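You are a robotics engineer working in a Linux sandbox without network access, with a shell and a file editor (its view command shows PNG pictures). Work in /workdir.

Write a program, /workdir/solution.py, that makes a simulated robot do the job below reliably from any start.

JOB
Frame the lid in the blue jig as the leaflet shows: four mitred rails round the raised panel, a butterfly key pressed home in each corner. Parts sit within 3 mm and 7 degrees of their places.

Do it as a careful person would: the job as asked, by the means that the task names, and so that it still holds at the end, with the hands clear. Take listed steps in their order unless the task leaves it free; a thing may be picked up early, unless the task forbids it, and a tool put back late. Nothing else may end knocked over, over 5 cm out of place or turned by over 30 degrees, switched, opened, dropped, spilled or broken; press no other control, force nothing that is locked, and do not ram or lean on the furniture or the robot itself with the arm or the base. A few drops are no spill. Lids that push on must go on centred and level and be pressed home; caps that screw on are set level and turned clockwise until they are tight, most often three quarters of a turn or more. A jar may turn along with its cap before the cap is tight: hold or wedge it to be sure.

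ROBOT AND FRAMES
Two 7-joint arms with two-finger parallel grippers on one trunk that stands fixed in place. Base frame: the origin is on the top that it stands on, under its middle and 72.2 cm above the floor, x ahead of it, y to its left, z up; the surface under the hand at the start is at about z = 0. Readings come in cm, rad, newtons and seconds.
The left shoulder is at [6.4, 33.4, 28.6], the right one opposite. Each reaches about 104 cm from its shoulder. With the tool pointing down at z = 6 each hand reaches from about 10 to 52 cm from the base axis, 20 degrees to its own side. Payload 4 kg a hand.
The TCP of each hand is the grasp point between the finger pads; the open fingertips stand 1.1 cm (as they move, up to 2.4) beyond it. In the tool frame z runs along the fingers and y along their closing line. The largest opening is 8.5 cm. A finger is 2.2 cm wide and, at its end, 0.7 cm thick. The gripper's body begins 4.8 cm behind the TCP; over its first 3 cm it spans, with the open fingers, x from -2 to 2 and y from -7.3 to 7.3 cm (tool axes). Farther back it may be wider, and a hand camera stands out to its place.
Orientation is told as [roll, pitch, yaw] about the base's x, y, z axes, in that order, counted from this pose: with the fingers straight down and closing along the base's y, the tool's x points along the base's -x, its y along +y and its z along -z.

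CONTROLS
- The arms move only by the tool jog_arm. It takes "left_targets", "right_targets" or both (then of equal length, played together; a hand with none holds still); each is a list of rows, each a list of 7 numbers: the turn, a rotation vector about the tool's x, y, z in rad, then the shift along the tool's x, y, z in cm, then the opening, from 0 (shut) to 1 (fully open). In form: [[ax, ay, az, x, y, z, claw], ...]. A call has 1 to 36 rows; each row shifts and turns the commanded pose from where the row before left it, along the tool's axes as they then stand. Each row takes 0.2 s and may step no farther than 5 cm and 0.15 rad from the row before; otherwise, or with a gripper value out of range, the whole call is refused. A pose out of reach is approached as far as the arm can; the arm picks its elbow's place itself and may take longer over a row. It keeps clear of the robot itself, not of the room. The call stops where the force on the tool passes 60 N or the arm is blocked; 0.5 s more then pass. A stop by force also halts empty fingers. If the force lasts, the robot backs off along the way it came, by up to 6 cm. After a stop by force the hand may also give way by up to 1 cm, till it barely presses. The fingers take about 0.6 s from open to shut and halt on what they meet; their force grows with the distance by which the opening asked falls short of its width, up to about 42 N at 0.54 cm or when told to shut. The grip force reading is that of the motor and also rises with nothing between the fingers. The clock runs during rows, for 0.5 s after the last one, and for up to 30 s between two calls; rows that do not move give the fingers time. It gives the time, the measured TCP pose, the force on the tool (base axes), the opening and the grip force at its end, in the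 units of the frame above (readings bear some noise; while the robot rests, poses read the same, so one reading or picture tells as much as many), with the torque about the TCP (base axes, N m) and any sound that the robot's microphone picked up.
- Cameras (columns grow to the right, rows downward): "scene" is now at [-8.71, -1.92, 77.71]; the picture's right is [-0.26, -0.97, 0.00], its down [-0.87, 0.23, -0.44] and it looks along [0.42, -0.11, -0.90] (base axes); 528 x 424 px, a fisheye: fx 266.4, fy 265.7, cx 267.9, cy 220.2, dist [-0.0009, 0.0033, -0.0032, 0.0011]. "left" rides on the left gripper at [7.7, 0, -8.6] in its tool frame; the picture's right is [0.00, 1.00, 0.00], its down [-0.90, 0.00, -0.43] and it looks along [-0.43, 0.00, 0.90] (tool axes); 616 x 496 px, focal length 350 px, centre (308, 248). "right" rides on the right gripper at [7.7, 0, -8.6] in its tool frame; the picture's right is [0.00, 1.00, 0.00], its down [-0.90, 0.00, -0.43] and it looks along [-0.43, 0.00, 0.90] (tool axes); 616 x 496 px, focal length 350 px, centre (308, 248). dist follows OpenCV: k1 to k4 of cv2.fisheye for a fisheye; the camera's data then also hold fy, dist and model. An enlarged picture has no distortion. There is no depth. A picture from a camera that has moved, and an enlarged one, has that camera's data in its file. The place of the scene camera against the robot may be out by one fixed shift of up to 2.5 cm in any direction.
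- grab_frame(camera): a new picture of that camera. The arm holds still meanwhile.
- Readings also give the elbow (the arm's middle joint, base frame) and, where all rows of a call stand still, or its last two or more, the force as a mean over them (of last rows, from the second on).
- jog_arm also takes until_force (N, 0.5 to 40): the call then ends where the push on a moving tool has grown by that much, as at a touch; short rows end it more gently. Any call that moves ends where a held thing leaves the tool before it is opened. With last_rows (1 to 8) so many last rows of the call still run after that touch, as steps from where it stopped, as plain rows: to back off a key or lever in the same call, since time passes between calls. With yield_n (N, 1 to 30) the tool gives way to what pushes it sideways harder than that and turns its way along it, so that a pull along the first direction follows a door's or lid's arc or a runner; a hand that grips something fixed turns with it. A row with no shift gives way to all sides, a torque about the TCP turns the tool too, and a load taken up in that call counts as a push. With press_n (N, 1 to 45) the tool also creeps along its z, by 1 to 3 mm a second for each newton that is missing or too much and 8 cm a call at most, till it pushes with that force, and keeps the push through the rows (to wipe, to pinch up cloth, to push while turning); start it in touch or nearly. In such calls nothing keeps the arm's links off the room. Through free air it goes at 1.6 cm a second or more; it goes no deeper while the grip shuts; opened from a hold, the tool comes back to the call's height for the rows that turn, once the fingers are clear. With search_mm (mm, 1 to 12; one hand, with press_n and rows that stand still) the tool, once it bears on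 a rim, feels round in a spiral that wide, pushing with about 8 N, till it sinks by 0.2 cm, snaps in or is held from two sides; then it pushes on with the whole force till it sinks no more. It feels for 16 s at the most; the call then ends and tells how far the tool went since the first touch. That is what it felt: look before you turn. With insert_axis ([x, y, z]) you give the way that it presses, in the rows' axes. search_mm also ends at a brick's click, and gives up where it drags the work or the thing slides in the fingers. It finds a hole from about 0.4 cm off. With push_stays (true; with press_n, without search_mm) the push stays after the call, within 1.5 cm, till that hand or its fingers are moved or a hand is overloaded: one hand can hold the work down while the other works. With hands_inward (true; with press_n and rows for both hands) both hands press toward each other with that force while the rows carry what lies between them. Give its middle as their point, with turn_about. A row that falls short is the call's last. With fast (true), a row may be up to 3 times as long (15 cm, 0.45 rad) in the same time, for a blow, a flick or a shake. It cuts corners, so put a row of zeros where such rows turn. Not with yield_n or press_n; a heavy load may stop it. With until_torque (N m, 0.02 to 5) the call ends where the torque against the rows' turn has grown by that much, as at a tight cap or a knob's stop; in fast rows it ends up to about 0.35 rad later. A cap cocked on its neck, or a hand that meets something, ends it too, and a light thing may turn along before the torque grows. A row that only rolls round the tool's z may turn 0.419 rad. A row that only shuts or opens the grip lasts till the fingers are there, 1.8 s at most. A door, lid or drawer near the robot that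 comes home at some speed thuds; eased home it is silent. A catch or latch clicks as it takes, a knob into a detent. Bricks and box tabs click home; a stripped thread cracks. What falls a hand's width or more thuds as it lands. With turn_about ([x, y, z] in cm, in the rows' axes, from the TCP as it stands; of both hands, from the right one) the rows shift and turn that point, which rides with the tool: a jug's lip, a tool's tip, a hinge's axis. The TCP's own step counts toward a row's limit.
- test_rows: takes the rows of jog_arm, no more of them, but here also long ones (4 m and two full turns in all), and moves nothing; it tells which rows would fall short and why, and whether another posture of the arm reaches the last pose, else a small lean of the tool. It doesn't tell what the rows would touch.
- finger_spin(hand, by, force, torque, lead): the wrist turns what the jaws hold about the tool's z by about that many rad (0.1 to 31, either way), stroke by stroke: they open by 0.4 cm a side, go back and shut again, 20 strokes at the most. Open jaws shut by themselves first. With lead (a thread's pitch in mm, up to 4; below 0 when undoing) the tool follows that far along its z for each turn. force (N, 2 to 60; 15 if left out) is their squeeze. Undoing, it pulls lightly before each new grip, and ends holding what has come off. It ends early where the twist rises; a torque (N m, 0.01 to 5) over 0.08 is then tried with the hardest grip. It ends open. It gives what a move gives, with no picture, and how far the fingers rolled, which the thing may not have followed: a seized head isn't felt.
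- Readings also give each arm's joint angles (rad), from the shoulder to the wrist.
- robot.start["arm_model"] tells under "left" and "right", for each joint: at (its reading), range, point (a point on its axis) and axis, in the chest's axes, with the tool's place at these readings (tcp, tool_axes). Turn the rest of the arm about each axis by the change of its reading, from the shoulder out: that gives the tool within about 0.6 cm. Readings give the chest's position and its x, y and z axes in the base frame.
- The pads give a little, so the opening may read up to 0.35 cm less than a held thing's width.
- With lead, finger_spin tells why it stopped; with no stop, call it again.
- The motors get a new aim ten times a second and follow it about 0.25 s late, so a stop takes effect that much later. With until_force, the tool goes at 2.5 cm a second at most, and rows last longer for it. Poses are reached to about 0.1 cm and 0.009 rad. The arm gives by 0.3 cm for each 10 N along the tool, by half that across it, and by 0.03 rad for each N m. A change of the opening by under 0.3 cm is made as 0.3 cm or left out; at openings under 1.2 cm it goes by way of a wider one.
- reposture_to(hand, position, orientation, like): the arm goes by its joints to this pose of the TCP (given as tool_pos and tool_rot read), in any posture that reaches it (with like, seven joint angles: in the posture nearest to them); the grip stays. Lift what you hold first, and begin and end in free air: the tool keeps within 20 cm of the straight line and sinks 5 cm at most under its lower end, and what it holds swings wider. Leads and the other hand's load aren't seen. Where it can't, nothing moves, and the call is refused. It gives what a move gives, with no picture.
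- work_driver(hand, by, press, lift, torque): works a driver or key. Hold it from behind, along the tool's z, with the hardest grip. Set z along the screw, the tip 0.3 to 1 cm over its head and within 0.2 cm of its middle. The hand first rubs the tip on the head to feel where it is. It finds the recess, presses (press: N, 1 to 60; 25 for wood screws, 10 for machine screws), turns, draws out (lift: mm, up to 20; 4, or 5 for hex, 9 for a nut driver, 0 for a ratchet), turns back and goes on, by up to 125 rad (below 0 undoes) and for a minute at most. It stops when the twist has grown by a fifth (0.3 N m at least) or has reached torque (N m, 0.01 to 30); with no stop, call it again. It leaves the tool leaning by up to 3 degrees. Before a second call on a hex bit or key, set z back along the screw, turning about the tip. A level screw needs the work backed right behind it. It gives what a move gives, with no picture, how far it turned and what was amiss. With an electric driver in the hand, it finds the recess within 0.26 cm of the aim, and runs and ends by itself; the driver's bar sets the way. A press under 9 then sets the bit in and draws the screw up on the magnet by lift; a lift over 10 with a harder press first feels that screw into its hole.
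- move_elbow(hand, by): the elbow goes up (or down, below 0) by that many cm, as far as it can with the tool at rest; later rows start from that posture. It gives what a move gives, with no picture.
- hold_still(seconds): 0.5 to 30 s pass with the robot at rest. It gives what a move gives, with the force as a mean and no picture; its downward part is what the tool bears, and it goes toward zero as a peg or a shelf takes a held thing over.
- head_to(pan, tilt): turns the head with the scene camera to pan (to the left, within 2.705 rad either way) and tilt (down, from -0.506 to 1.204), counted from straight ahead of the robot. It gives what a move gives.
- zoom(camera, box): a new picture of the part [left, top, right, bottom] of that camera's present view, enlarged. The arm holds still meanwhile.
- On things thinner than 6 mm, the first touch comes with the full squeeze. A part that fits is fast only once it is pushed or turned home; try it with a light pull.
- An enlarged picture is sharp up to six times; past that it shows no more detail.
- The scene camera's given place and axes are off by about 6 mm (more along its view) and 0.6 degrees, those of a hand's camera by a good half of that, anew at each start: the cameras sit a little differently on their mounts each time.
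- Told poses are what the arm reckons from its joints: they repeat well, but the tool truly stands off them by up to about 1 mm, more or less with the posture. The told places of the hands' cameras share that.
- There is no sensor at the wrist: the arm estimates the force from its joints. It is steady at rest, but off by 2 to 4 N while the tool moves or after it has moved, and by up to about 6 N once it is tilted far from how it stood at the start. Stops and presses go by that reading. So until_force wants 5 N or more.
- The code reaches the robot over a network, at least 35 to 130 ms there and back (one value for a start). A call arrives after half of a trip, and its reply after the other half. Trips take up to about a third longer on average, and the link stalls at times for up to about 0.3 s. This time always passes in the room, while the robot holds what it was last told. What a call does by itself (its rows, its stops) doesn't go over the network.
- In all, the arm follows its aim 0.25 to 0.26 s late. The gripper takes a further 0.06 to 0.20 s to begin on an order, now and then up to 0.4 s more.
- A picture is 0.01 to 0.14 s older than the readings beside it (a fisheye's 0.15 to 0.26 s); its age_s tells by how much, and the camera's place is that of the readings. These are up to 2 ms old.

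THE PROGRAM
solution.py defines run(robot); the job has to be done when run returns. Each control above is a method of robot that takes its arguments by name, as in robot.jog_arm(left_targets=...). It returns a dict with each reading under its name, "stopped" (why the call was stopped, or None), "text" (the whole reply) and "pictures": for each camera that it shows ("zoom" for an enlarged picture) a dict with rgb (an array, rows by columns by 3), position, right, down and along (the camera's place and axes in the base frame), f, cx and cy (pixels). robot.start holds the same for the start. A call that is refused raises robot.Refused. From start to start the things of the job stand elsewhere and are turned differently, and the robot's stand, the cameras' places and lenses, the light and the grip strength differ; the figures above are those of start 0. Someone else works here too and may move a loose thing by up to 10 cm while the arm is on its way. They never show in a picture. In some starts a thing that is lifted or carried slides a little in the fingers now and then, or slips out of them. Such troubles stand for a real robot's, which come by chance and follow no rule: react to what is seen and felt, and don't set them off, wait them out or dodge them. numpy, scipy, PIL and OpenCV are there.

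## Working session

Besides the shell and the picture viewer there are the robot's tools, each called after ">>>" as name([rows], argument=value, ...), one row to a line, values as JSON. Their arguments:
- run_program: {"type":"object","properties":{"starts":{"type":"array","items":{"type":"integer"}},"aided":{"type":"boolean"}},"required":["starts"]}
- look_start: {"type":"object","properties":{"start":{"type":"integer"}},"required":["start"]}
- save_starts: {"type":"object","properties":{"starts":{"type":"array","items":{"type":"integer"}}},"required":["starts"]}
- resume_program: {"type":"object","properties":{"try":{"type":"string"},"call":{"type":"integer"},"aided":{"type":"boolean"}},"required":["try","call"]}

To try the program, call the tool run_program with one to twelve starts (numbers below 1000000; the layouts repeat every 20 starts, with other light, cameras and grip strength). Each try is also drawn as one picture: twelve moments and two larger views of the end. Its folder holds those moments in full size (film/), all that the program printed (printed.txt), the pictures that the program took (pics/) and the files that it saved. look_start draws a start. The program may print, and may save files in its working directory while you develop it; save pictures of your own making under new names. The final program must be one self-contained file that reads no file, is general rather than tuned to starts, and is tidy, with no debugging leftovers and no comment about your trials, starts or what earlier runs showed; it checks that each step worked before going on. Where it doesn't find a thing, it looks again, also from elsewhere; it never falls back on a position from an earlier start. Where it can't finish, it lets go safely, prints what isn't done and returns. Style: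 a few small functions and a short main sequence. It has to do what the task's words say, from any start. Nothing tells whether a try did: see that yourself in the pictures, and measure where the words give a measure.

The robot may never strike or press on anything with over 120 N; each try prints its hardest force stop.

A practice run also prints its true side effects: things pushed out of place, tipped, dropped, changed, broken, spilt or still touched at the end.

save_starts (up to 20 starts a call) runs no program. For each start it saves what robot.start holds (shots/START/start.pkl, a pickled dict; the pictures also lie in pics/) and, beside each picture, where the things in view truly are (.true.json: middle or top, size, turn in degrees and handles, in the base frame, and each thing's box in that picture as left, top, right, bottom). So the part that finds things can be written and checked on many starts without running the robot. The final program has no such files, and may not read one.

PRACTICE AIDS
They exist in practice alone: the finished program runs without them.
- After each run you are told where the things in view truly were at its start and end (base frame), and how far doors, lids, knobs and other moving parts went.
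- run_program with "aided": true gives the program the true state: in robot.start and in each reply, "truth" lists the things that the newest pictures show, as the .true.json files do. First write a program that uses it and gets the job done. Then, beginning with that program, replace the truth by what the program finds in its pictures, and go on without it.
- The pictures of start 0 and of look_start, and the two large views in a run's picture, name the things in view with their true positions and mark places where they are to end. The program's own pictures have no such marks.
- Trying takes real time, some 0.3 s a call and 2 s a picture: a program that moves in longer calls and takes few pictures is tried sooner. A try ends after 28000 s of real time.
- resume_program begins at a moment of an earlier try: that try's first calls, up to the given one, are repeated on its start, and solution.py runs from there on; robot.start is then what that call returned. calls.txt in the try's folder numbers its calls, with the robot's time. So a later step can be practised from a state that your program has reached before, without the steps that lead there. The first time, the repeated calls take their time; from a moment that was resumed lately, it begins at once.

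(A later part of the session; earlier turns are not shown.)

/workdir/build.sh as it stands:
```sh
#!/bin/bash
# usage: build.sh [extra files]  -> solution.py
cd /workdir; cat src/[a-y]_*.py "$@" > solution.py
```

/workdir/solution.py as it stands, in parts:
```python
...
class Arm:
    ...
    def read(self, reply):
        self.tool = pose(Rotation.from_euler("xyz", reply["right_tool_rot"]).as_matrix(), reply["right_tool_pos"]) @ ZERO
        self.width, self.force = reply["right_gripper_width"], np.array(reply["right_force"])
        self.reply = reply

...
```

```bash
cd /workdir && cat src/e_planning.py src/f_work.py exp/debug.py
```

```text
# ---------------------------------------------------------------- choosing a grip

Grip = collections.namedtuple("Grip", "cost tool width opening up across pitch")     # tool: its pose in the part's frame
HOLD_HEIGHT = {PANEL: 0.55, KEY: 0.15}              # of the fingertips over a standing part's middle
BEST_OFFSET = {LONG: 4.5, PANEL: 1.5}               # toward the camera, so that it sees the part's end


def grips(part, obstacles):
    """All ways of taking a part from above that leave the fingers room."""
    shape, up = part.shape, np.abs(part.T[2, :3]).argmax()
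    z = np.eye(3)[up] * np.sign(part.T[2, up])
    level = HOLD_HEIGHT.get(shape, -0.5) if up == 2 else 0.25 - shape.half[up]
    offsets = (0, 0.4, -0.4, 0.8, -0.8, 1.2, -1.2) if shape is KEY else (0, 1, -1, 2, -2, -4)
    for across, side, offset, pitch in itertools.product(range(3), (1, -1), offsets, (0, 10, -10, 20, -20)):
        width = 4.1 if shape is PANEL and across == 1 else 2 * shape.half[across]
        if across == up or width > 6:
            continue
        y = np.eye(3)[across] * side
        tips = shift(BEST_OFFSET.get(shape, 0) + offset, 0, level + 1.1 * abs(np.sin(np.radians(pitch))))
        tool = pose(np.c_[np.cross(y, z), y, z]) @ tips @ facing(0, pitch) @ shift(z=-tip_depth(width))
        cost = strain(part.T @ tool) + (offset / offsets[1] / 2) ** 2 + (pitch / 10) ** 2 * (up == 2)
        for extra, penalty in ((1.6, 0), (1.0, 0.3), (0.6, 1.5)) if cost < np.inf else ():
            hands = (Thing(gripper(round(w, 1)), part.T @ tool) for w in (width + extra, width))
            if all(gap(hand, obstacles) > 0.1 for hand in hands):
                yield Grip(cost + penalty, tool, width, width + extra, up, across, pitch)
                break


def parking_spots(bench, part):
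    """A few places on the board with room all round, the nearest first."""
    spots = apply(bench.board.T, grid(np.arange(-36, 37, 3), np.arange(-12, 13, 3), [0]))
    room = clearance(spots + (0, 0, 1.2), solids(bench.obstacles(part)[1:])) - norm(part.shape.half[:2])
    return spots[np.argsort(norm(spots - part.at, axis=1) + 10 * (6 - room).clip(0))[:4]]


def goals(bench, part, grip, spots):
    """Where a grip can bring a part: into a slot, else onto its foot, else to a roomier place."""
    standing = grip.up == 2 and grip.across == (part.shape is not KEY)
    for i, alike in itertools.product(bench.free_slots(part.shape) if standing else (), part.shape.alike):
        goal = bench.jig.T @ SLOTS[part.shape][i] @ alike
        if (goal @ grip.tool)[2, 2] < 0:
            yield 0, goal, i
    rolls = 2 not in (grip.up, grip.across) and grip.pitch < -15
    turns = [(60, grip.pitch)] + ([(20, 62)] if rolls else [])
    for (cost, pitch), spot, azimuth in itertools.product(turns, spots, range(0, 360, 30)):
        yield cost, shift(*spot[:2], 2.6) @ facing(azimuth, pitch) @ inv(pose(grip.tool[:3, :3])), None


def plan(bench, part):
    """The best grip on a part, the pose to bring it to, and the number of the slot if that is one."""
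    obstacles, spots = bench.obstacles(part), parking_spots(bench, part)
    options = [(grip.cost + cost + strain(goal @ grip.tool), grip, goal, slot)
               for grip in sorted(grips(part, obstacles), key=lambda grip: grip.cost)[:60]
               for cost, goal, slot in goals(bench, part, grip, spots)]
    for cost, grip, goal, slot in sorted(options, key=lambda option: option[0]):
        if slot is None:
            goal = lowered(part.shape, goal, solids(bench.fixed()))
        hand = Thing(gripper(round(grip.width + 0.6, 1)), goal @ grip.tool)
        if cost < np.inf and gap(hand, obstacles if slot is None else bench.room()) > 0.15:
            return grip, goal, slot
    raise Failed(f"the {part.shape.name} can't be gripped where it lies")


# ---------------------------------------------------------------- picking and placing

ABOUT_TIPS = shift(y=1.8) @ spin(z=6) @ shift(y=-1.8)
WAY_IN = {LONG: [shift(0, -1.5, 1.4) @ ABOUT_TIPS, shift(0, -1.5, 0.25) @ ABOUT_TIPS, shift(0, -0.25, 0.2), shift(0, 0.15, 0.15)],
          SHORT: [shift(0, 0.35, 2.2), shift(0, 0.35, 1.25), shift(0, -0.13, 1.25), shift(0, -0.13, 0.25), shift(0, 0.1, 0.15)],
          PANEL: [shift(z=2.15), shift(z=0.25)],
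          KEY: [shift(z=1.35), shift(z=0.15)]}
TARGET = {PANEL: OPENING, KEY: POCKET}


def enlargement(shape):
    return 2.5 if shape is KEY else 1


def pick(arm, bench, part, grip):
    """Take a part, after a last look at whether it still lies there."""
    arm.set_opening(grip.opening)
    if not arm.travel(shift(z=3.5) @ part.T @ grip.tool, bench.room()):
        raise Failed(f"the {part.shape.name} is out of reach")
    picture = arm.picture(part.at, enlargement(part.shape))
    T, quality = fit(part.shape, part.T, [picture], (0.4, 0.2, 0.1), FLAT)
    note("pick", picture, [Thing(part.shape, T)], quality, apart(T, part.T))
    bench.loose.remove(part)
    if quality < 0.35:
        raise Failed(f"the {part.shape.name} has moved")
    arm.move(T @ grip.tool @ shift(z=-2.5))
    if not arm.move(T @ grip.tool, 0.5, until_force=10):
        raise Failed(f"the fingers met something beside the {part.shape.name}")
    arm.set_opening(0)
    if abs(arm.width + 0.15 - grip.width) > 0.4:
        raise Failed(f"the {part.shape.name} wasn't gripped")
    arm.load = Thing(part.shape, inv(grip.tool))
    arm.load.T[[0, 2], 3] = (inv(arm.tool) @ T)[[0, 2], 3]


def measure_load(arm, picture):
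    """Find how the load sits in the jaws: as it did before, or, if the picture says otherwise, slid or turned."""
    shape, picture.cover, expected = arm.load.shape, [], arm.tool @ arm.load.T
    T, quality = fit(shape, expected, [picture], (0.3, 0.15, 0.08), STEADY if shape is KEY else HELD, axes=arm.tool)
    if quality < 0.6:
        tips = arm.tool @ shift(z=1.8)
        slips = [tips @ shift(x, 0, z) @ spin(y=angle) @ inv(tips) @ expected
                 for x, z, angle in grid((0, -0.7, 0.7), (0, 0.6), (0, -8, 8, -18, 18, -30, 30))]
        slid, better = max((fit(shape, S, [picture], (0.6, 0.3, 0.15, 0.08), HELD, axes=arm.tool) for S in slips), key=lambda f: f[1])
        T, quality = (slid, better) if better > quality + 0.08 else (T, quality)
    note("load", picture, [Thing(shape, T)], quality, to_twist(inv(arm.tool) @ T @ inv(arm.load.T)))
    arm.load.T, picture.cover = inv(arm.tool) @ T, shape.placed(T)
    if quality < 0.3:
        raise Failed(f"the {shape.name} can't be made out in the jaws")


def measure_place(bench, shape, slot, picture):
    """The pose of a slot as a picture shows it, or None if it isn't where it was."""
    T, quality = fit(JIG, bench.jig.T, [picture], (0.5, 0.25, 0.12), FLAT, solids(bench.fixed()[2:]))
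    place = bench.jig.T @ SLOTS[shape][slot]
    if shape in TARGET:
        found, quality = fit(TARGET[shape], place, [picture], (0.25, 0.12, 0.06), NUDGED)
        note("place", picture, [Thing(TARGET[shape], found)], quality, to_twist(inv(place) @ found))
    else:
        found = T @ SLOTS[shape][slot]
        note("place", picture, [Thing(JIG, T)], quality, to_twist(inv(place) @ found))
    return found if quality > 0.4 else None


def carry(arm, bench, T):
    """Bring the load to a pose."""
    if not arm.travel(T @ inv(arm.load.T), bench.room()) or arm.width < 0.8:
        raise Failed(f"the {arm.load.shape.name} didn't arrive")


def seat(arm, bench, goal, slot):
    """Line the load up over its slot and lead it in."""
    shape, way = arm.load.shape, WAY_IN[arm.load.shape]
    arm.load.T = arm.load.T @ inv(goal) @ bench.jig.T @ SLOTS[shape][slot]
    for _ in range(3):
        carry(arm, bench, bench.jig.T @ SLOTS[shape][slot] @ shift(z=2.2) @ way[0])
        picture = arm.picture(apply(arm.tool, arm.load.at) - (0, 0, 1.5), enlargement(shape))
        measure_load(arm, picture)
        place = measure_place(bench, shape, slot, picture)
        if place is not None:
            break
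        bench.survey()
    else:
        raise Failed(f"the place of the {shape.name} wasn't seen")
    tool = lambda step: place @ step @ inv(arm.load.T)
    arm.move(tool(way[0]), 0.5, until_force=10)
    measure_load(arm, arm.picture(apply(arm.tool, arm.load.at), enlargement(shape)))
    for step in way:
        done = arm.move(tool(step), 0.25, until_force=8)
        note("step", None, [], done, to_twist(inv(place) @ arm.tool @ arm.load.T), arm.force)
    if not done and shape in TARGET:
        arm.follow([arm.aim] * 3, press_n=12, search_mm=3)
        note("search", None, [], arm.reply["stopped"], to_twist(inv(place) @ arm.tool @ arm.load.T), arm.force)
    arm.move(shift(z=-0.6) @ arm.aim, 0.15, until_force=6)
    note("floor", None, [], to_twist(inv(place) @ arm.tool @ arm.load.T), arm.force)
    if apply(arm.tool, arm.load.at)[2] - place[2, 3] > 0.3:
        raise Failed(f"the {shape.name} didn't go in")
    let_go(arm)
    return place


def press(arm, place):
    """Press a key home with the shut fingers. Returns whether its top stands where it should."""
    arm.set_opening(0)
    top = shift(*place[:3, 3]) @ shift(z=1.2 + tip_depth(0)) @ facing(lean_and_azimuth(arm.aim)[1])
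    arm.move(shift(z=1.3) @ top)
    if not arm.move(shift(z=-0.7) @ top, 0.25, until_force=6) and arm.tool[2, 3] < top[2, 3] + 0.7:
        arm.follow([arm.aim] * 6, press_n=35)
    proud, arm.aim = arm.tool[2, 3] - top[2, 3], arm.tool
    note("press", None, [], proud, arm.force)
    arm.move(shift(z=3) @ top)
    return abs(proud) < 0.25


def looks_seated(arm, shape, place):
    arm.set_opening(FULL)
    arm.move(shift(z=5) @ arm.aim)
    picture = arm.picture()
    T, quality = fit(shape, place, [picture], (0.4, 0.2, 0.1), FLAT)
    note("seated", picture, [Thing(shape, T)], quality, to_twist(inv(place) @ T))
    return quality > 0.35 and apart(T, place)[0] < 0.25 and apart(T, place)[1] < 2


def let_go(arm):
    arm.set_opening(arm.width + 1.0)
    arm.load = None
    arm.move(arm.aim @ shift(z=-3), 1)


def park(arm, bench, goal):
    """Set the load down on the board."""
    shape = arm.load.shape
    carry(arm, bench, shift(z=2.5) @ goal)
    measure_load(arm, arm.picture(apply(arm.tool, arm.load.at), enlargement(shape)))
    arm.move(shift(z=-0.4) @ goal @ inv(arm.load.T), 0.25, until_force=6)
    note("park", None, [], to_twist(inv(goal) @ arm.tool @ arm.load.T), arm.force)
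    bench.loose.append(Thing(shape, arm.tool @ arm.load.T))
    let_go(arm)


def make_safe(arm, bench):
    """After a trouble: set down what is still held, and get the fingers clear."""
    if arm.load and arm.width > 0.8:
        part = arm.held(arm.tool)[0]
        goal = shift(*parking_spots(bench, part)[0] - part.at) @ part.T
        arm.travel(shift(z=2) @ lowered(part.shape, goal, solids(bench.fixed())) @ inv(arm.load.T), bench.room())
        arm.move(shift(z=-3) @ arm.aim, 0.25, until_force=6)
    let_go(arm)


def fit_one(arm, bench, shape):
    """Bring one part of a kind into the jig, or at least one step nearer to it."""
    arm.set_opening(FULL)
    if not any(thing.shape is shape for thing in bench.loose):
        bench.survey()
    parts = [thing for thing in bench.loose if thing.shape is shape]
    if not parts:
        raise Failed(f"no {shape.name} was found")
    part = bench.examine(max(parts, key=lambda thing: thing.quality))
    grip, goal, slot = plan(bench, part)
    note("plan", None, [], shape.name, part.at, part.T[2, :3], round(part.quality, 2), grip[2:], slot, part)
    pick(arm, bench, part, grip)
    if slot is None:
        return park(arm, bench, goal)
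    place = seat(arm, bench, goal, slot)
    if not (press(arm, place) if shape is KEY else looks_seated(arm, shape, place)):
        bench.loose.append(Thing(shape, place))
        raise Failed(f"the {shape.name} doesn't sit right")
    bench.seated.append((shape, slot))
    if shape is KEY and len(bench.seated) == 6: tug(arm, place)


def tug(arm, place):
    arm.set_opening(3.6)
    T = shift(*place[:3, 3]) @ shift(z=0.2 + 2.4) @ facing(lean_and_azimuth(arm.aim)[1])
    arm.move(T, 0.5, until_force=8)
    arm.set_opening(0)
    for dz in (0, 0.2, 0.4, 0.6):
        arm.move(shift(z=dz) @ T, 0.1)
        note("tug", arm.picture(place[:3, 3], 2), [], dz, arm.tool[2, 3] - T[2, 3], arm.force, arm.width)
    arm.move(shift(z=-0.2) @ T, 0.1, until_force=8)
    let_go(arm)
    press(arm, place)


def run(robot):
    fold_left_arm(robot)
    arm = Arm(robot)
    bench = Bench(arm)
    bench.survey()
    for shape in SLOTS:
        for _ in range(3 * len(SLOTS[shape]) + 2):
            if bench.free_slots(shape):
                try:
                    fit_one(arm, bench, shape)
                except Failed as trouble:
                    print("TROUBLE:", trouble)
                    make_safe(arm, bench)
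        if bench.free_slots(shape):
            print("NOT DONE", shape.name)
            break
    arm.set_opening(FULL)
    note("end", bench.views(bench.jig.at, 28, 25, 1)[0], [])


import pickle, time
import builtins
_OUT = []
def print(*a):
    _OUT.append(' '.join(map(str, a))); open('log.txt', 'a').write(_OUT[-1] + '\n')
_LOG, _T0 = [], time.time()
np.set_printoptions(precision=3, suppress=True, linewidth=220)
def _fmt(v):
    if isinstance(v, Thing):
        tr = [t for t in _TRUTH if v.shape.name.split()[0] in t['name']]
        t = min(tr, key=lambda t: norm(v.at - t['centre'])) if tr else None
        return f"TRUE d={(v.at - t['centre']).round(2)} tilt {t['tilt']}" if t else ''
    if isinstance(v, (float, np.floating)): return f'{v:.2f}'
    if isinstance(v, tuple): return '(' + ' '.join(map(_fmt, v)) + ')'
    if isinstance(v, np.ndarray) and v.shape == (6,): return f'r{np.degrees(v[:3]).round(2)} t{v[3:].round(3)}'
    if isinstance(v, np.ndarray): return str(v.round(2))
    return str(v).replace('\n', ' | ')
def note(tag, picture, things, *values):
    print(f'{_CALLS[0]:3d} {tag:6}', *map(_fmt, values))
    if picture is not None:
        im = np.clip(picture.rgb[..., ::-1], 0, 255).astype(np.uint8)
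        im = cv2.resize(im, None, fx=1.5, fy=1.5, interpolation=cv2.INTER_CUBIC)
        for i, t in enumerate(things):
            for u, v in (outline_in(picture, t.shape, t.T)[1] + .5) * 1.5 - .5:
                cv2.circle(im, (int(round(u * 8)), int(round(v * 8))), 6, (0, 255, 0), -1, cv2.LINE_AA, 3)
        cv2.putText(im, f'{_CALLS[0]} {tag}', (8, 30), 0, 1, (0, 255, 255), 2)
        cv2.imwrite(f'n{_CALLS[0]:03d}_{len(_LOG):03d}{tag}.jpg', im, [1, 88])
        _LOG.append(dict(tag=tag, call=_CALLS[0], things=[(t.shape.name, t.T) for t in things], id=picture.id))
_CALLS, _TRUTH, _PICS, _SPENT = [0], [], [], collections.Counter()
class _Spy:
    def __init__(self, robot): self._r = robot; self.start = robot.start; self.Refused = robot.Refused; _TRUTH[:] = robot.start.get('truth', [])
    def __getattr__(self, name):
        def call(**k):
            t0 = time.time(); r = getattr(self._r, name)(**k); _CALLS[0] += 1; _SPENT[name] += time.time() - t0
            if r.get('truth') and r.get('pictures'): _TRUTH[:] = r['truth']
            extra = [k for k in r if 'leant' in k or 'sound' in k or 'heard' in k]
            if extra: print(f'{_CALLS[0]:3d} !!', {k: r[k] for k in extra})
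            if r.get('stopped') and 'as much as was asked' not in r['stopped'] and 'sank' not in r['stopped']: print(f'{_CALLS[0]:3d} stopped:', r['stopped'][:150])
            return r
        return call
_picture = Arm.picture
def _spy_picture(self, *a, **k):
    p = _picture(self, *a, **k); C = p.told; p.id = len(_PICS)
    _PICS.append(dict(jpg=cv2.imencode('.png', p.rgb.astype(np.uint8))[1], f=p.f, cx=p.centre[0] + .5, cy=p.centre[1] + .5, right=C[:3, 0], down=C[:3, 1], along=C[:3, 2], position=C[:3, 3], tool=p.tool, width=p.width, mount=self.mount, tag=str(_CALLS[0]), truth=list(_TRUTH), load=self.load and (self.load.shape.name, self.load.T.copy())))
    return p
Arm.picture = _spy_picture
_run = run
def run(robot):
    try: _run(_Spy(robot))
    finally:
        pickle.dump(dict(pics=_PICS, log=_LOG), open('data.pkl', 'wb')); print('calls', _CALLS[0], 'pics', len(_PICS), 'real s', round(time.time() - _T0), 'cpu', round(time.process_time()), {k: round(v) for k, v in _SPENT.items()})
        builtins.print('\n'.join(l[:160] for l in _OUT if any(k in l for k in ('TROUBLE', 'NOT DONE', 'stopped:', '!!', 'real s'))))
```

```bash
cd /workdir && ./build.sh exp/debug.py && python -c "import ast;ast.parse(open('solution.py').read())" && cat view/tab.txt | head -60; cat m.py; ls runs
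```

```text
== 0 [53.41, -9.67, 26.09] [36.16, -53.96, 36.57] [-0.258, 1.119] [0.01, -0.01, 28.57] 349.5 (496, 616, 3)
   blue framing jig [37.4, -26.5, 2.7] [30.0, 18.0, 2.9] -148.0 0 
   long mitred rail [27.2, -12.5, 2.1] [25.0, 3.6, 1.8] -131.0 0 
   short mitred rai [8.3, -7.4, 2.1] [13.0, 3.6, 1.8] 45.0 0 
   long mitred rail [17.7, -8.2, 2.1] [25.0, 3.6, 1.8] 45.0 0 
   short mitred rai [27.2, 10.3, 1.8] [13.0, 3.6, 1.8] -26.0 21 
   raised pine pane [50.9, -44.6, 2.6] [17.7, 5.7, 2.8] 45.0 0 
   maple butterfly  [54.2, -49.0, 2.4] [2.4, 1.4, 2.4] -2.0 0 
   maple butterfly  [44.4, -55.9, 1.2] [2.4, 1.4, 2.4] -117.0 0 
   maple butterfly  [65.5, -58.5, 0.7] [2.4, 1.4, 2.4] 11.0 90 
   maple butterfly  [69.0, -52.5, 2.4] [2.4, 1.4, 2.4] 177.0 0 
   framed lid leafl [58.7, -6.4, 13.3] [42.0, 19.3, 26.5] -45.0 0 
   lid parts board  [39.2, -25.8, 0.6] [80.0, 32.0, 1.2] -45.0 0 
== 1 [54.31, -2.39, 28.57] [46.53, -48.0, 26.09] [0.016, 1.168] [0.0, 0.0, 28.59] 349.5 (496, 616, 3)
   blue framing jig [33.6, -31.5, 2.7] [30.0, 18.0, 2.9] -45.0 0 
   long mitred rail [19.2, -16.8, 2.1] [25.0, 3.6, 1.8] 45.0 0 
   short mitred rai [4.8, -10.9, 2.1] [13.0, 3.6, 1.8] 45.0 0 
   long mitred rail [14.1, -11.7, 2.1] [25.0, 3.6, 1.8] 45.0 0 
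   short mitred rai [20.9, 3.5, 2.1] [13.0, 3.6, 1.8] -143.0 0 
   raised pine pane [47.4, -48.1, 2.6] [17.7, 5.7, 2.8] 45.0 0 
   maple butterfly  [44.6, -65.5, 0.7] [2.4, 1.4, 2.4] -32.0 90 
   maple butterfly  [45.1, -61.0, 2.4] [2.4, 1.4, 2.4] 121.0 0 
   maple butterfly  [59.4, -44.7, 2.4] [2.4, 1.4, 2.4] 86.0 0 
   maple butterfly  [59.3, -51.7, 2.4] [2.4, 1.4, 2.4] -157.0 0 
   framed lid leafl [55.1, -9.9, 13.3] [42.0, 19.3, 26.5] -45.0 0 
   lid parts board  [35.7, -29.4, 0.6] [80.0, 32.0, 1.2] -45.0 0 
== 2 [37.59, -0.79, 25.94] [42.81, -61.84, 25.93] [-0.267, 1.201] [-0.02, -0.01, 28.57] 349.5 (496, 616, 3)
   blue framing jig [40.7, -24.4, 2.7] [30.0, 18.0, 2.9] -45.0 0 
   long mitred rail [26.3, -9.8, 2.1] [25.0, 3.6, 1.8] 45.0 0 
   short mitred rai [11.9, -3.8, 2.1] [13.0, 3.6, 1.8] 45.0 0 
   long mitred rail [21.2, -4.7, 2.1] [25.0, 3.6, 1.8] 45.0 0 
   short mitred rai [29.6, 13.4, 2.1] [13.0, 3.6, 1.8] -38.0 0 
   raised pine pane [54.4, -41.0, 2.6] [17.7, 5.7, 2.8] 45.0 0 
   maple butterfly  [63.9, -56.7, 2.4] [2.4, 1.4, 2.4] -111.0 0 
   maple butterfly  [51.4, -56.9, 1.2] [2.4, 1.4, 2.4] -75.0 0 
   maple butterfly  [70.8, -45.3, 2.4] [2.4, 1.4, 2.4] 54.0 0 
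   maple butterfly  [66.5, -39.8, 2.4] [2.4, 1.4, 2.4] -175.0 0 
   framed lid leafl [62.7, -3.4, 13.3] [42.0, 19.3, 26.5] -45.0 0 
   lid parts board  [42.8, -22.3, 0.6] [80.0, 32.0, 1.2] -45.0 0 
== 3 [54.29, -1.14, 33.01] [42.97, -61.84, 27.8] [-0.552, 1.189] [-0.0, -0.01, 28.6] 349.5 (496, 616, 3)
   blue framing jig [39.1, -24.8, 2.6] [30.0, 18.0, 2.9] 44.0 0 
   long mitred rail [29.8, -13.3, 2.1] [25.0, 3.6, 1.8] 45.0 0 
   short mitred rai [15.4, -7.4, 2.1] [13.0, 3.6, 1.8] 45.0 0 
   long mitred rail [24.7, -8.2, 2.1] [25.0, 3.6, 1.8] 45.0 0 
   short mitred rai [23.0, 9.3, 1.8] [13.0, 3.6, 1.8] 9.0 17 
   raised pine pane [58.0, -44.6, 2.6] [17.7, 5.7, 2.8] 45.0 0 
   maple butterfly  [61.9, -63.7, 2.4] [2.4, 1.4, 2.4] 176.0 0 
   maple butterfly  [67.2, -55.9, 2.4] [2.4, 1.4, 2.4] -90.0 0 
   maple butterfly  [71.8, -45.1, 2.4] [2.4, 1.4, 2.4] -112.0 0 
   maple butterfly  [64.3, -46.1, 2.4] [2.4, 1.4, 2.4] 77.0 0 
   framed lid leafl [65.7, -6.4, 13.3] [42.0, 19.3, 26.5] -45.0 0 
   lid parts board  [46.3, -25.8, 0.6] [80.0, 32.0, 1.2] -45.0 0 
== 4 [54.3, -0.61, 34.83] [31.59, -48.51, 26.07] [-0.016, 1.18] [0.0, -0.01, 28.61] 349.5 (496, 616, 3)
   blue framing jig [40.7, -24.4, 2.7] [30.0, 18.0, 2.9] -45.0 0 
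   long mitred rail [26.3, -9.8, 2.1] [25.0, 3.6, 1.8] 45.0 0 
   short mitred rai [11.9, -3.8, 2.1] [13.0, 3.6, 1.8] 45.0 0 
   long mitred rail [21.2, -4.7, 2.1] [25.0, 3.6, 1.8] 45.0 0 
   short mitred rai [26.2, 15.2, 2.1] [13.0, 3.6, 1.8] -116.0 0 
   raised pine pane [54.4, -41.0, 2.6] [17.7, 5.7, 2.8] 45.0 0 
   maple butterfly  [63.7, -62.0, 1.2] [2.4, 1.4, 2.4] -81.0 0 
import sys,cv2,numpy as np
out,cols,sc=sys.argv[1],int(sys.argv[2]),float(sys.argv[3])
I=[cv2.imread(f) for f in sys.argv[4:]]
H=max(i.shape[0] for i in I); W=max(i.shape[1] for i in I)
I=[np.pad(i,((0,H-i.shape[0]),(0,W-i.shape[1]),(0,0))) for i in I]
while len(I)%cols: I.append(I[0]*0)
m=np.vstack([np.hstack(I[r:r+cols]) for r in range(0,len(I),cols)])
cv2.imwrite('view/'+out+'.png',cv2.resize(m,None,fx=sc,fy=sc,interpolation=cv2.INTER_AREA))
002_start1
003_start0
004_start0
005_start1
006_start0
007_start0
008_start7
009_start1
009_start12
009_start16
009_start17
009_start19
009_start20
009_start27
009_start3
009_start6
009_start9
010_start2
```

>>> run_program(starts=[2,0], aided=true)

```text
start 2: the program ran to its end; ended at 499 s after 284 calls; force stops 0; side effects: none; picture: runs/011_start2/film.png
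truly, at the start (base frame, cm): blue framing jig middle [40.7, -24.4, 2.7], turned -45.0 degrees; long mitred rail middle [26.3, -9.8, 2.1], turned 45.0 degrees; short mitred rail middle [11.9, -3.8, 2.1], turned 45.0 degrees; long mitred rail middle [21.2, -4.7, 2.1], turned 45.0 degrees; short mitred rail middle [29.6, 13.4, 2.1], turned -38.0 degrees; raised pine panel middle [54.4, -41.0, 2.6], turned 45.0 degrees; maple butterfly key middle [63.9, -56.7, 2.4], turned -111.0 degrees; maple butterfly key middle [51.4, -56.9, 1.2], turned -75.0 degrees; maple butterfly key middle [70.8, -45.3, 2.4], turned 54.0 degrees; maple butterfly key middle [66.5, -39.8, 2.4], turned -175.0 degrees; framed lid leaflet middle [62.7, -3.4, 13.3], turned -45.0 degrees; lid parts board middle [42.8, -22.3, 0.6], turned -45.0 degrees
truly, at the end (base frame, cm): blue framing jig middle [40.7, -24.4, 2.7], turned -45.0 degrees; long mitred rail middle [44.0, -21.1, 4.1], turned 135.0 degrees; short mitred rail middle [48.3, -32.0, 4.1], turned 45.0 degrees; long mitred rail middle [37.3, -27.8, 4.1], turned -45.0 degrees; short mitred rail middle [33.2, -16.8, 4.1], turned -135.0 degrees; raised pine panel middle [18.1, 0.4, 2.6], turned -180.0 degrees; maple butterfly key middle [51.4, -56.9, 1.2], turned -75.0 degrees; maple butterfly key middle [66.5, -39.8, 2.4], turned -175.0 degrees; lid parts board middle [42.8, -22.3, 0.6], turned -45.0 degrees; framed lid leaflet middle [62.7, -3.4, 13.3], turned -45.0 degrees
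134 stopped: stopped in row 5 (right hand): the held thing left the tool; the commanded pose is now the measured one
TROUBLE: the panel didn't arrive
156 stopped: stopped in row 7 (right hand): the held thing left the tool; the commanded pose is now the measured one
TROUBLE: the panel didn't arrive
178 stopped: stopped in row 5 (right hand): the held thing left the tool; the commanded pose is now the measured one
TROUBLE: the panel didn't arrive
TROUBLE: the place of the panel wasn't seen
TROUBLE: the panel is out of reach
NOT DONE panel
calls 284 pics 77 real s 717 cpu 63 {'reposture_to': 19, 'jog_arm': 545, 'grab_frame': 92}

start 0: the program ran to its end; ended at 318 s after 190 calls; force stops 0; side effects: none; picture: runs/011_start0/film.png
truly, at the start (base frame, cm): blue framing jig middle [37.4, -26.5, 2.7], turned -148.0 degrees; long mitred rail middle [27.2, -12.5, 2.1], turned -131.0 degrees; short mitred rail middle [8.3, -7.4, 2.1], turned 45.0 degrees; long mitred rail middle [17.7, -8.2, 2.1], turned 45.0 degrees; short mitred rail middle [27.2, 10.3, 1.8], turned -26.0 degrees; raised pine panel middle [50.9, -44.6, 2.6], turned 45.0 degrees; maple butterfly key middle [54.2, -49.0, 2.4], turned -2.0 degrees; maple butterfly key middle [44.4, -55.9, 1.2], turned -117.0 degrees; maple butterfly key middle [65.5, -58.5, 0.7], turned 11.0 degrees; maple butterfly key middle [69.0, -52.5, 2.4], turned 177.0 degrees; framed lid leaflet middle [58.7, -6.4, 13.3], turned -45.0 degrees; lid parts board middle [39.2, -25.8, 0.6], turned -45.0 degrees
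truly, at the end (base frame, cm): blue framing jig middle [37.4, -26.5, 2.7], turned -148.0 degrees; long mitred rail middle [34.9, -22.5, 4.1], turned -148.0 degrees; short mitred rail middle [46.5, -20.8, 4.1], turned 122.0 degrees; long mitred rail middle [39.9, -30.4, 4.1], turned 32.0 degrees; short mitred rail middle [28.3, -32.2, 4.1], turned -58.0 degrees; raised pine panel middle [51.4, -39.4, 2.6], turned 38.0 degrees; maple butterfly key middle [54.2, -49.0, 2.4], turned -2.0 degrees; maple butterfly key middle [44.4, -55.9, 1.2], turned -117.0 degrees; lid parts board middle [39.2, -25.8, 0.6], turned -45.0 degrees; framed lid leaflet middle [58.7, -6.4, 13.3], turned -45.0 degrees
TROUBLE: the panel has moved
152 stopped: stopped in row 9 (right hand): the held thing left the tool; the commanded pose is now the measured one
TROUBLE: the panel didn't arrive
TROUBLE: no panel is where one was seen
TROUBLE: no panel was found
TROUBLE: no panel was found
NOT DONE panel
calls 190 pics 54 real s 465 cpu 44 {'reposture_to': 14, 'jog_arm': 338, 'grab_frame': 69}
```

```bash
cd /workdir && cut -c1-200 runs/011_start2/log.txt; ls runs/011_start2 | head -80
```

```text
 20 jig    [ 40.56 -24.4    3.2 ] 134.97 0.87 r[-0.06  0.08 -0.12] t[-0.026  0.374 -0.001]
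 20 loose  (l [21. -4.  2.] 0.89) (l [ 26. -10.   2.] 0.85) (s [12. -4.  2.] 0.89) (s [30. 13.  2.] 0.75) (p [ 54. -41.   3.] 0.76) (k [ 71. -45.   2.] 0.67) (k [ 64. -57.   2.] 0.68) (k [ 66. -40.   
 25 plan   long rail [21.11 -4.71  2.1 ] [0. 0. 1.] 0.79 (3.60 5.20 2 1 0) 0 TRUE d=[-0.09 -0.01  0.  ] tilt 0
 28 pick   0.82 (0.05 0.02)
 33 load   0.89 r[-0.    5.23 -0.02] t[-0.194  0.041 -0.167]
 33 place  0.79 r[-0.    0.   -0.07] t[0.    0.006 0.   ]
 35 load   0.86 r[-0.    0.09 -0.03] t[-0.005  0.026 -0.06 ]
 36 step   True r[-0.01  0.23  5.87] t[ 0.187 -1.592  1.518] [ 0.2  0.7 -0.1]
 37 step   True r[-0.    0.11  5.75] t[ 0.184 -1.58   0.307] [-0.1  1.6  0.3]
 38 step   True r[0.12 0.11 0.26] t[ 0.02  -0.282  0.307] [ 1.3  1.1 -1.4]
 39 step   True r[ 0.    0.11 -0.09] t[0.006 0.025 0.217] [ 2.4  2.4 -0.8]
 40 floor  r[ 0.12 -0.   -0.08] t[0.037 0.043 0.147] [1.  1.8 0.9]
 45 seated 0.89 r[-0.   -0.    0.03] t[0.044 0.03  0.   ]
 50 plan   long rail [26.2  -9.76  2.1 ] [0. 0. 1.] 0.81 (3.60 5.20 2 1 0) 1 TRUE d=[-0.1   0.04  0.  ] tilt 0
 53 pick   0.83 (0.07 0.01)
 58 load   0.87 r[-0.    0.   -0.04] t[ 0.151 -0.033 -0.06 ]
 58 place  0.83 r[-0.   -0.   -0.13] t[ 0.062 -0.02   0.   ]
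 60 load   0.86 r[ 0.    0.15 -0.01] t[-0.012  0.023 -0.014]
 61 step   True r[0.28 0.04 6.19] t[ 0.186 -1.543  1.447] [0.1 0.8 0. ]
 62 step   True r[0.22 0.04 6.19] t[ 0.13  -1.545  0.277] [1.  0.8 0.8]
 63 step   True r[0.28 0.03 0.17] t[-0.006 -0.296  0.217] [ 0.   0.3 -0.7]
 64 step   True r[0.28 0.03 0.12] t[-0.042  0.089  0.177] [ 0.  -0.1 -0.9]
 65 floor  r[0.28 0.03 0.12] t[-0.042  0.075  0.077] [-0.3  0.4  0.7]
 70 seated 0.89 r[-0.   -0.    0.11] t[-0.042  0.032  0.   ]
 75 plan   short rail [11.82 -3.87  2.1 ] [ 0. -0.  1.] 0.87 (3.60 5.20 2 1 0) 0 TRUE d=[-0.08 -0.07  0.  ] tilt 0
 78 pick   0.91 (0.04 0.09)
 83 load   0.92 r[ 0.    0.47 -0.01] t[-0.024 -0.078 -0.024]
 83 place  0.87 r[-0.    0.   -0.25] t[-0.008 -0.028 -0.   ]
 85 load   0.92 r[ 0.   -0.07 -0.01] t[-0.     0.03  -0.046]
 86 step   True r[ 0.12 -0.01  0.31] t[0.024 0.346 2.308] [-1.1  0.6  0.2]
 87 step   True r[ 0.12 -0.01  0.31] t[-0.032  0.289  1.318] [-0.8  0.9  0.5]
 88 step   True r[ 0.23 -0.06  0.08] t[ 0.07  -0.06   1.238] [ 0.8 -1.2  0. ]
 89 step   True r[ 0.12 -0.18  0.08] t[ 0.045 -0.064  0.328] [ 0.8 -1.9  0.3]
 90 step   True r[-0.17 -0.18  0.08] t[ 0.003 -0.016  0.178] [-1.   1.3 -0.3]
 91 floor  r[-0.11 -0.18  0.08] t[0.031 0.043 0.098] [-1.6  1.3  1.2]
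 96 seated 0.85 r[-0.   -0.    0.11] t[0.022 0.024 0.   ]
101 plan   short rail [29.49 13.4   2.1 ] [-0. -0.  1.] 0.82 (3.60 5.20 2 1 0) 1 TRUE d=[-0.11 -0.    0.  ] tilt 0
104 pick   0.90 (0.06 0.09)
109 load   0.92 r[-0.    0.16 -0.02] t[-0.136 -0.051  0.254]
109 place  0.83 r[0.   0.   0.38] t[ 0.005 -0.074  0.   ]
111 load   0.92 r[-0.    0.03 -0.01] t[ 0.023 -0.012 -0.094]
112 step   True r[-0.13  0.05 -0.04] t[0.099 0.361 2.052] [-0.4  1.5  0.2]
113 step   True r[-0.24  0.05 -0.04] t[0.042 0.272 1.172] [0.5 0.5 0.4]
114 step   True r[-0.01 -0.01  0.08] t[0.006 0.032 1.152] [-3.9  2.5  1.5]
115 step   True r[-0.13  0.1  -0.04] t[-0.068 -0.028  0.172] [-3.6  0.6  2.5]
116 step   True r[-0.24 -0.07 -0.15] t[-0.027  0.004  0.092] [-0.5 -1.3  4.4]
117 floor  r[-0.13 -0.07 -0.04] t[-0.027  0.022  0.102] [ 0.  -0.1  1.7]
122 seated 0.81 r[ 0.   -0.    0.01] t[-0.031  0.051 -0.   ]
127 plan   panel [ 54.32 -41.     2.6 ] [-0.  0.  1.] 0.70 (4.10 5.70 2 1 0) 0 TRUE d=[-0.08  0.    0.  ] tilt 0
130 pick   0.73 (0.02 0.12)
134 stopped: stopped in row 5 (right hand): the held thing left the tool; the commanded pose is now the measured one
TROUBLE: the panel didn't arrive
145 jig    [ 40.57 -24.41   3.2 ] 134.99 0.79 r[-0.06  0.08 -0.12] t[-0.026  0.374 -0.001]
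145 loose  (p [ 54. -41.   3.] 0.69) (k [5. 3. 2.] 0.33) (k [ 64. -57.   2.] 0.71) (k [ 71. -45.   2.] 0.61) (k [ 51. -57.   1.] 0.66) (k [ 66. -40.   2.] 0.79) (k [-10. -30.   1.] 0.37) (k [12. 31.  
149 plan   panel [ 54.51 -41.18   2.6 ] [-0. -0.  1.] 0.74 (4.10 5.70 2 1 0) 0 TRUE d=[-0.09  0.02  0.  ] tilt 0
152 pick   0.75 (0.02 0.04)
156 stopped: stopped in row 7 (right hand): the held thing left the tool; the commanded pose is now the measured one
TROUBLE: the panel didn't arrive
167 jig    [ 40.57 -24.4    3.2 ] 135.00 0.75 r[-0.06  0.08 -0.12] t[-0.026  0.374 -0.001]
167 loose  (p [ 55. -40.   3.] 0.73) (k [ 66. -40.   2.] 0.49) (k [ 71. -45.   2.] 0.43) (k [ 64. -57.   1.] 0.62) (k [ 51. -57.   1.] 0.83)
171 plan   panel [ 55.08 -40.41   2.6 ] [ 0. -0.  1.] 0.76 (4.10 5.70 2 1 0) 0 TRUE d=[-0.12 -0.01  0.  ] tilt 0
174 pick   0.73 (0.00 0.01)
178 stopped: stopped in row 5 (right hand): the held thing left the tool; the commanded pose is now the measured one
TROUBLE: the panel didn't arrive
189 jig    [ 40.56 -24.39   3.2 ] 135.02 0.76 r[-0.06  0.08 -0.12] t[-0.026  0.374 -0.001]
189 loose  (p [ 55. -40.   3.] 0.76) (k [6. 3. 2.] 0.36) (k [ 71. -45.   2.] 0.58) (k [ 64. -57.   2.] 0.67) (k [ 51. -57.   1.] 0.49) (k [ 66. -40.   2.] 0.73) (k [-10. -30.   1.] 0.36) (k [ 25. -20.
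193 plan   panel [ 55.14 -39.75   2.6 ] [ 0. -0.  1.] 0.79 (4.10 5.70 2 1 0) 0 TRUE d=[-0.16  0.05  0.  ] tilt 0
196 pick   0.76 (0.01 0.02)
201 load   0.81 r[0.   0.12 0.01] t[-0.03   0.06  -0.125]
201 place  0.00 r[-0. -0. -0.] t[0. 0. 0.]
209 jig    [ 40.53 -24.4    3.2 ] 134.91 0.79 r[-0.06  0.08 -0.12] t[-0.026  0.374 -0.001]
209 loose  (k [ 71. -45.   2.] 0.60) (k [ 66. -40.   2.] 0.59) (k [ 53. -29.   2.] 0.42) (k [ 52. -26.   5.] 0.48) (k [ 54. -30.   2.] 0.52) (k [ 89. -54.   1.] 0.34)
211 load   0.82 r[ 0.    2.47 -0.01] t[-0.107 -0.009  0.193]
211 place  0.00 r[ 0. -0. -0.] t[ 0. -0.  0.]
219 jig    [ 40.55 -24.4    3.2 ] 135.02 0.81 r[-0.06  0.08 -0.12] t[-0.026  0.374 -0.001]
219 loose  (k [ 66. -40.   2.] 0.75) (k [ 29. -66.   1.] 0.43) (k [ 71. -26.   2.] 0.38)
221 load   0.79 r[ 0.    1.36 -0.02] t[-0.091  0.025  0.298]
221 place  0.00 r[-0.  0.  0.] t[-0.  0.  0.]
229 jig    [ 40.55 -24.37   3.2 ] 134.98 0.77 r[-0.06  0.08 -0.12] t[-0.026  0.374 -0.001]
229 loose  (k [ 51. -57.   1.] 0.69) (k [-10. -30.   1.] 0.37) (k [12. 31.  1.] 0.36) (k [ 36. -12.   2.] 0.43) (k [ 39. -13.   4.] 0.35)
TROUBLE: the place of the panel wasn't seen
242 jig    [ 40.57 -24.4    3.2 ] 135.00 0.77 r[-0.06  0.08 -0.12] t[-0.026  0.374 -0.001]
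242 loose  (p [18.  1.  3.] 0.88) (k [ 66. -40.   2.] 0.58) (k [ 71. -45.   2.] 0.53) (k [ 64. -57.   2.] 0.65) (k [ 51. -57.   1.] 0.73) (k [53. 20.  1.] 0.33)
277 plan   panel [18.07  0.37  2.6 ] [-0.  0.  1.] 0.69 (4.10 5.70 2 1 0) 0 TRUE d=[-0.03 -0.03  0.  ] tilt 0
TROUBLE: the panel is out of reach
NOT DONE panel
284 end   
calls 284 pics 77 real s 717 cpu 63 {'reposture_to': 19, 'jog_arm': 545, 'grab_frame': 92}
calls.txt
data.pkl
film
film.png
log.txt
n028_000pick.jpg
n033_001load.jpg
n033_002place.jpg
n035_003load.jpg
n045_004seated.jpg
n053_005pick.jpg
n058_006load.jpg
n058_007place.jpg
n060_008load.jpg
n070_009seated.jpg
n078_010pick.jpg
n083_011load.jpg
n083_012place.jpg
n085_013load.jpg
n096_014seated.jpg
n104_015pick.jpg
n109_016load.jpg
n109_017place.jpg
n111_018load.jpg
n122_019seated.jpg
n130_020pick.jpg
n152_021pick.jpg
n174_022pick.jpg
n196_023pick.jpg
n201_024load.jpg
n201_025place.jpg
n211_026load.jpg
n211_027place.jpg
n221_028load.jpg
n221_029place.jpg
n284_030end.jpg
pics
printed.txt
solution.py
```

View /workdir/runs/011_start2/film.png

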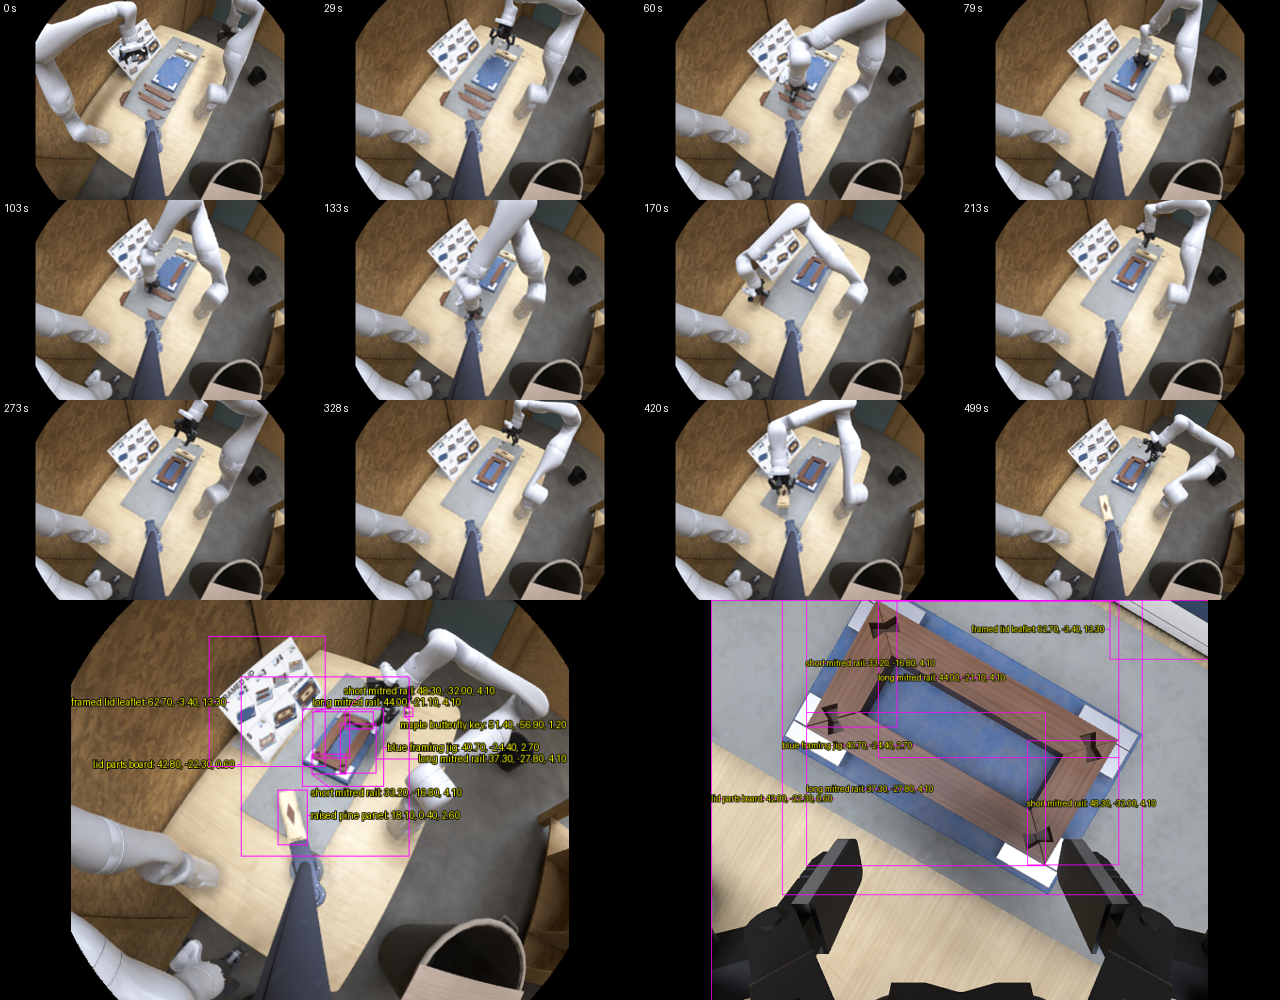

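```bash
cd /workdir && r=runs/011_start2; python m.py a 2 0.75 $r/n130_020pick.jpg $r/n201_025place.jpg $r/n211_026load.jpg $r/n221_028load.jpg; sed -n 126,137p $r/calls.txt | cut -c1-330; sed -n 196,203p $r/calls.txt | cut -c1-330; tail -22 runs/011_start0/log.txt | cut -c1-220
```

```text
126 198.4 s jog_arm
127 198.5 s grab_frame
128 201.3 s jog_arm
129 204.9 s jog_arm
130 205.0 s grab_frame
131 205.9 s jog_arm
132 207.7 s jog_arm
133 209.6 s jog_arm
134 211.3 s jog_arm
135 212.7 s jog_arm
136 214.1 s jog_arm
137 215.9 s jog_arm
196 336.8 s grab_frame
197 337.7 s jog_arm
198 339.3 s jog_arm
199 340.8 s jog_arm
200 344.6 s jog_arm
201 344.7 s grab_frame
202 347.2 s jog_arm
203 347.3 s grab_frame
122 seated 0.80 r[-0.    0.   -0.06] t[0.027 0.053 0.   ]
127 plan   panel [ 50.86 -44.63   2.6 ] [-0.  0.  1.] 0.75 (4.10 5.70 2 1 0) 0 TRUE d=[-0.04 -0.03  0.  ] tilt 0
130 pick   0.20 (0.42 0.96)
TROUBLE: the panel has moved
141 jig    [ 37.42 -26.6    3.2 ] -147.73 0.71 r[-0.26 -0.29 -0.12] t[ 0.034 -0.014 -0.126]
141 loose  (p [ 53. -40.   3.] 0.69) (k [ 69. -53.   2.] 0.56) (k [ 44. -56.   1.] 0.54) (k [ 54. -49.   2.] 0.56) (k [72.  3.  1.] 0.43) (k [ 66. -59.   1.] 0.57)
145 plan   panel [ 52.89 -39.54   2.6 ] [-0.  0.  1.] 0.71 (4.10 5.70 2 1 0) 0 TRUE d=[-0.01 -0.04  0.  ] tilt 0
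148 pick   0.75 (0.06 0.03)
152 stopped: stopped in row 9 (right hand): the held thing left the tool; the commanded pose is now the measured one
TROUBLE: the panel didn't arrive
163 jig    [ 37.39 -26.59   3.2 ] -147.73 0.67 r[-0.26 -0.29 -0.12] t[ 0.034 -0.014 -0.126]
163 loose  (p [63.  8.  1.] 0.63) (k [ 44. -44.   2.] 0.38) (k [ 69. -53.   2.] 0.73) (k [ 54. -49.   2.] 0.56) (k [ 65. -59.   1.] 0.60)
TROUBLE: no panel is where one was seen
174 jig    [ 37.42 -26.58   3.2 ] -147.76 0.72 r[-0.26 -0.29 -0.12] t[ 0.034 -0.014 -0.126]
174 loose  (k [ 57. -34.   2.] 0.38) (k [ 69. -53.   2.] 0.64) (k [ 44. -56.   1.] 0.54) (k [ 54. -49.   2.] 0.52) (k [ 65. -58.   2.] 0.59)
TROUBLE: no panel was found
185 jig    [ 37.42 -26.61   3.2 ] -147.77 0.74 r[-0.26 -0.29 -0.12] t[ 0.034 -0.014 -0.126]
185 loose  (k [ 57. -33.   2.] 0.33) (k [ 44. -44.   2.] 0.37) (k [ 69. -53.   2.] 0.71) (k [ 65. -58.   2.] 0.66)
TROUBLE: no panel was found
NOT DONE panel
190 end   
calls 190 pics 54 real s 465 cpu 44 {'reposture_to': 14, 'jog_arm': 338, 'grab_frame': 69}
```

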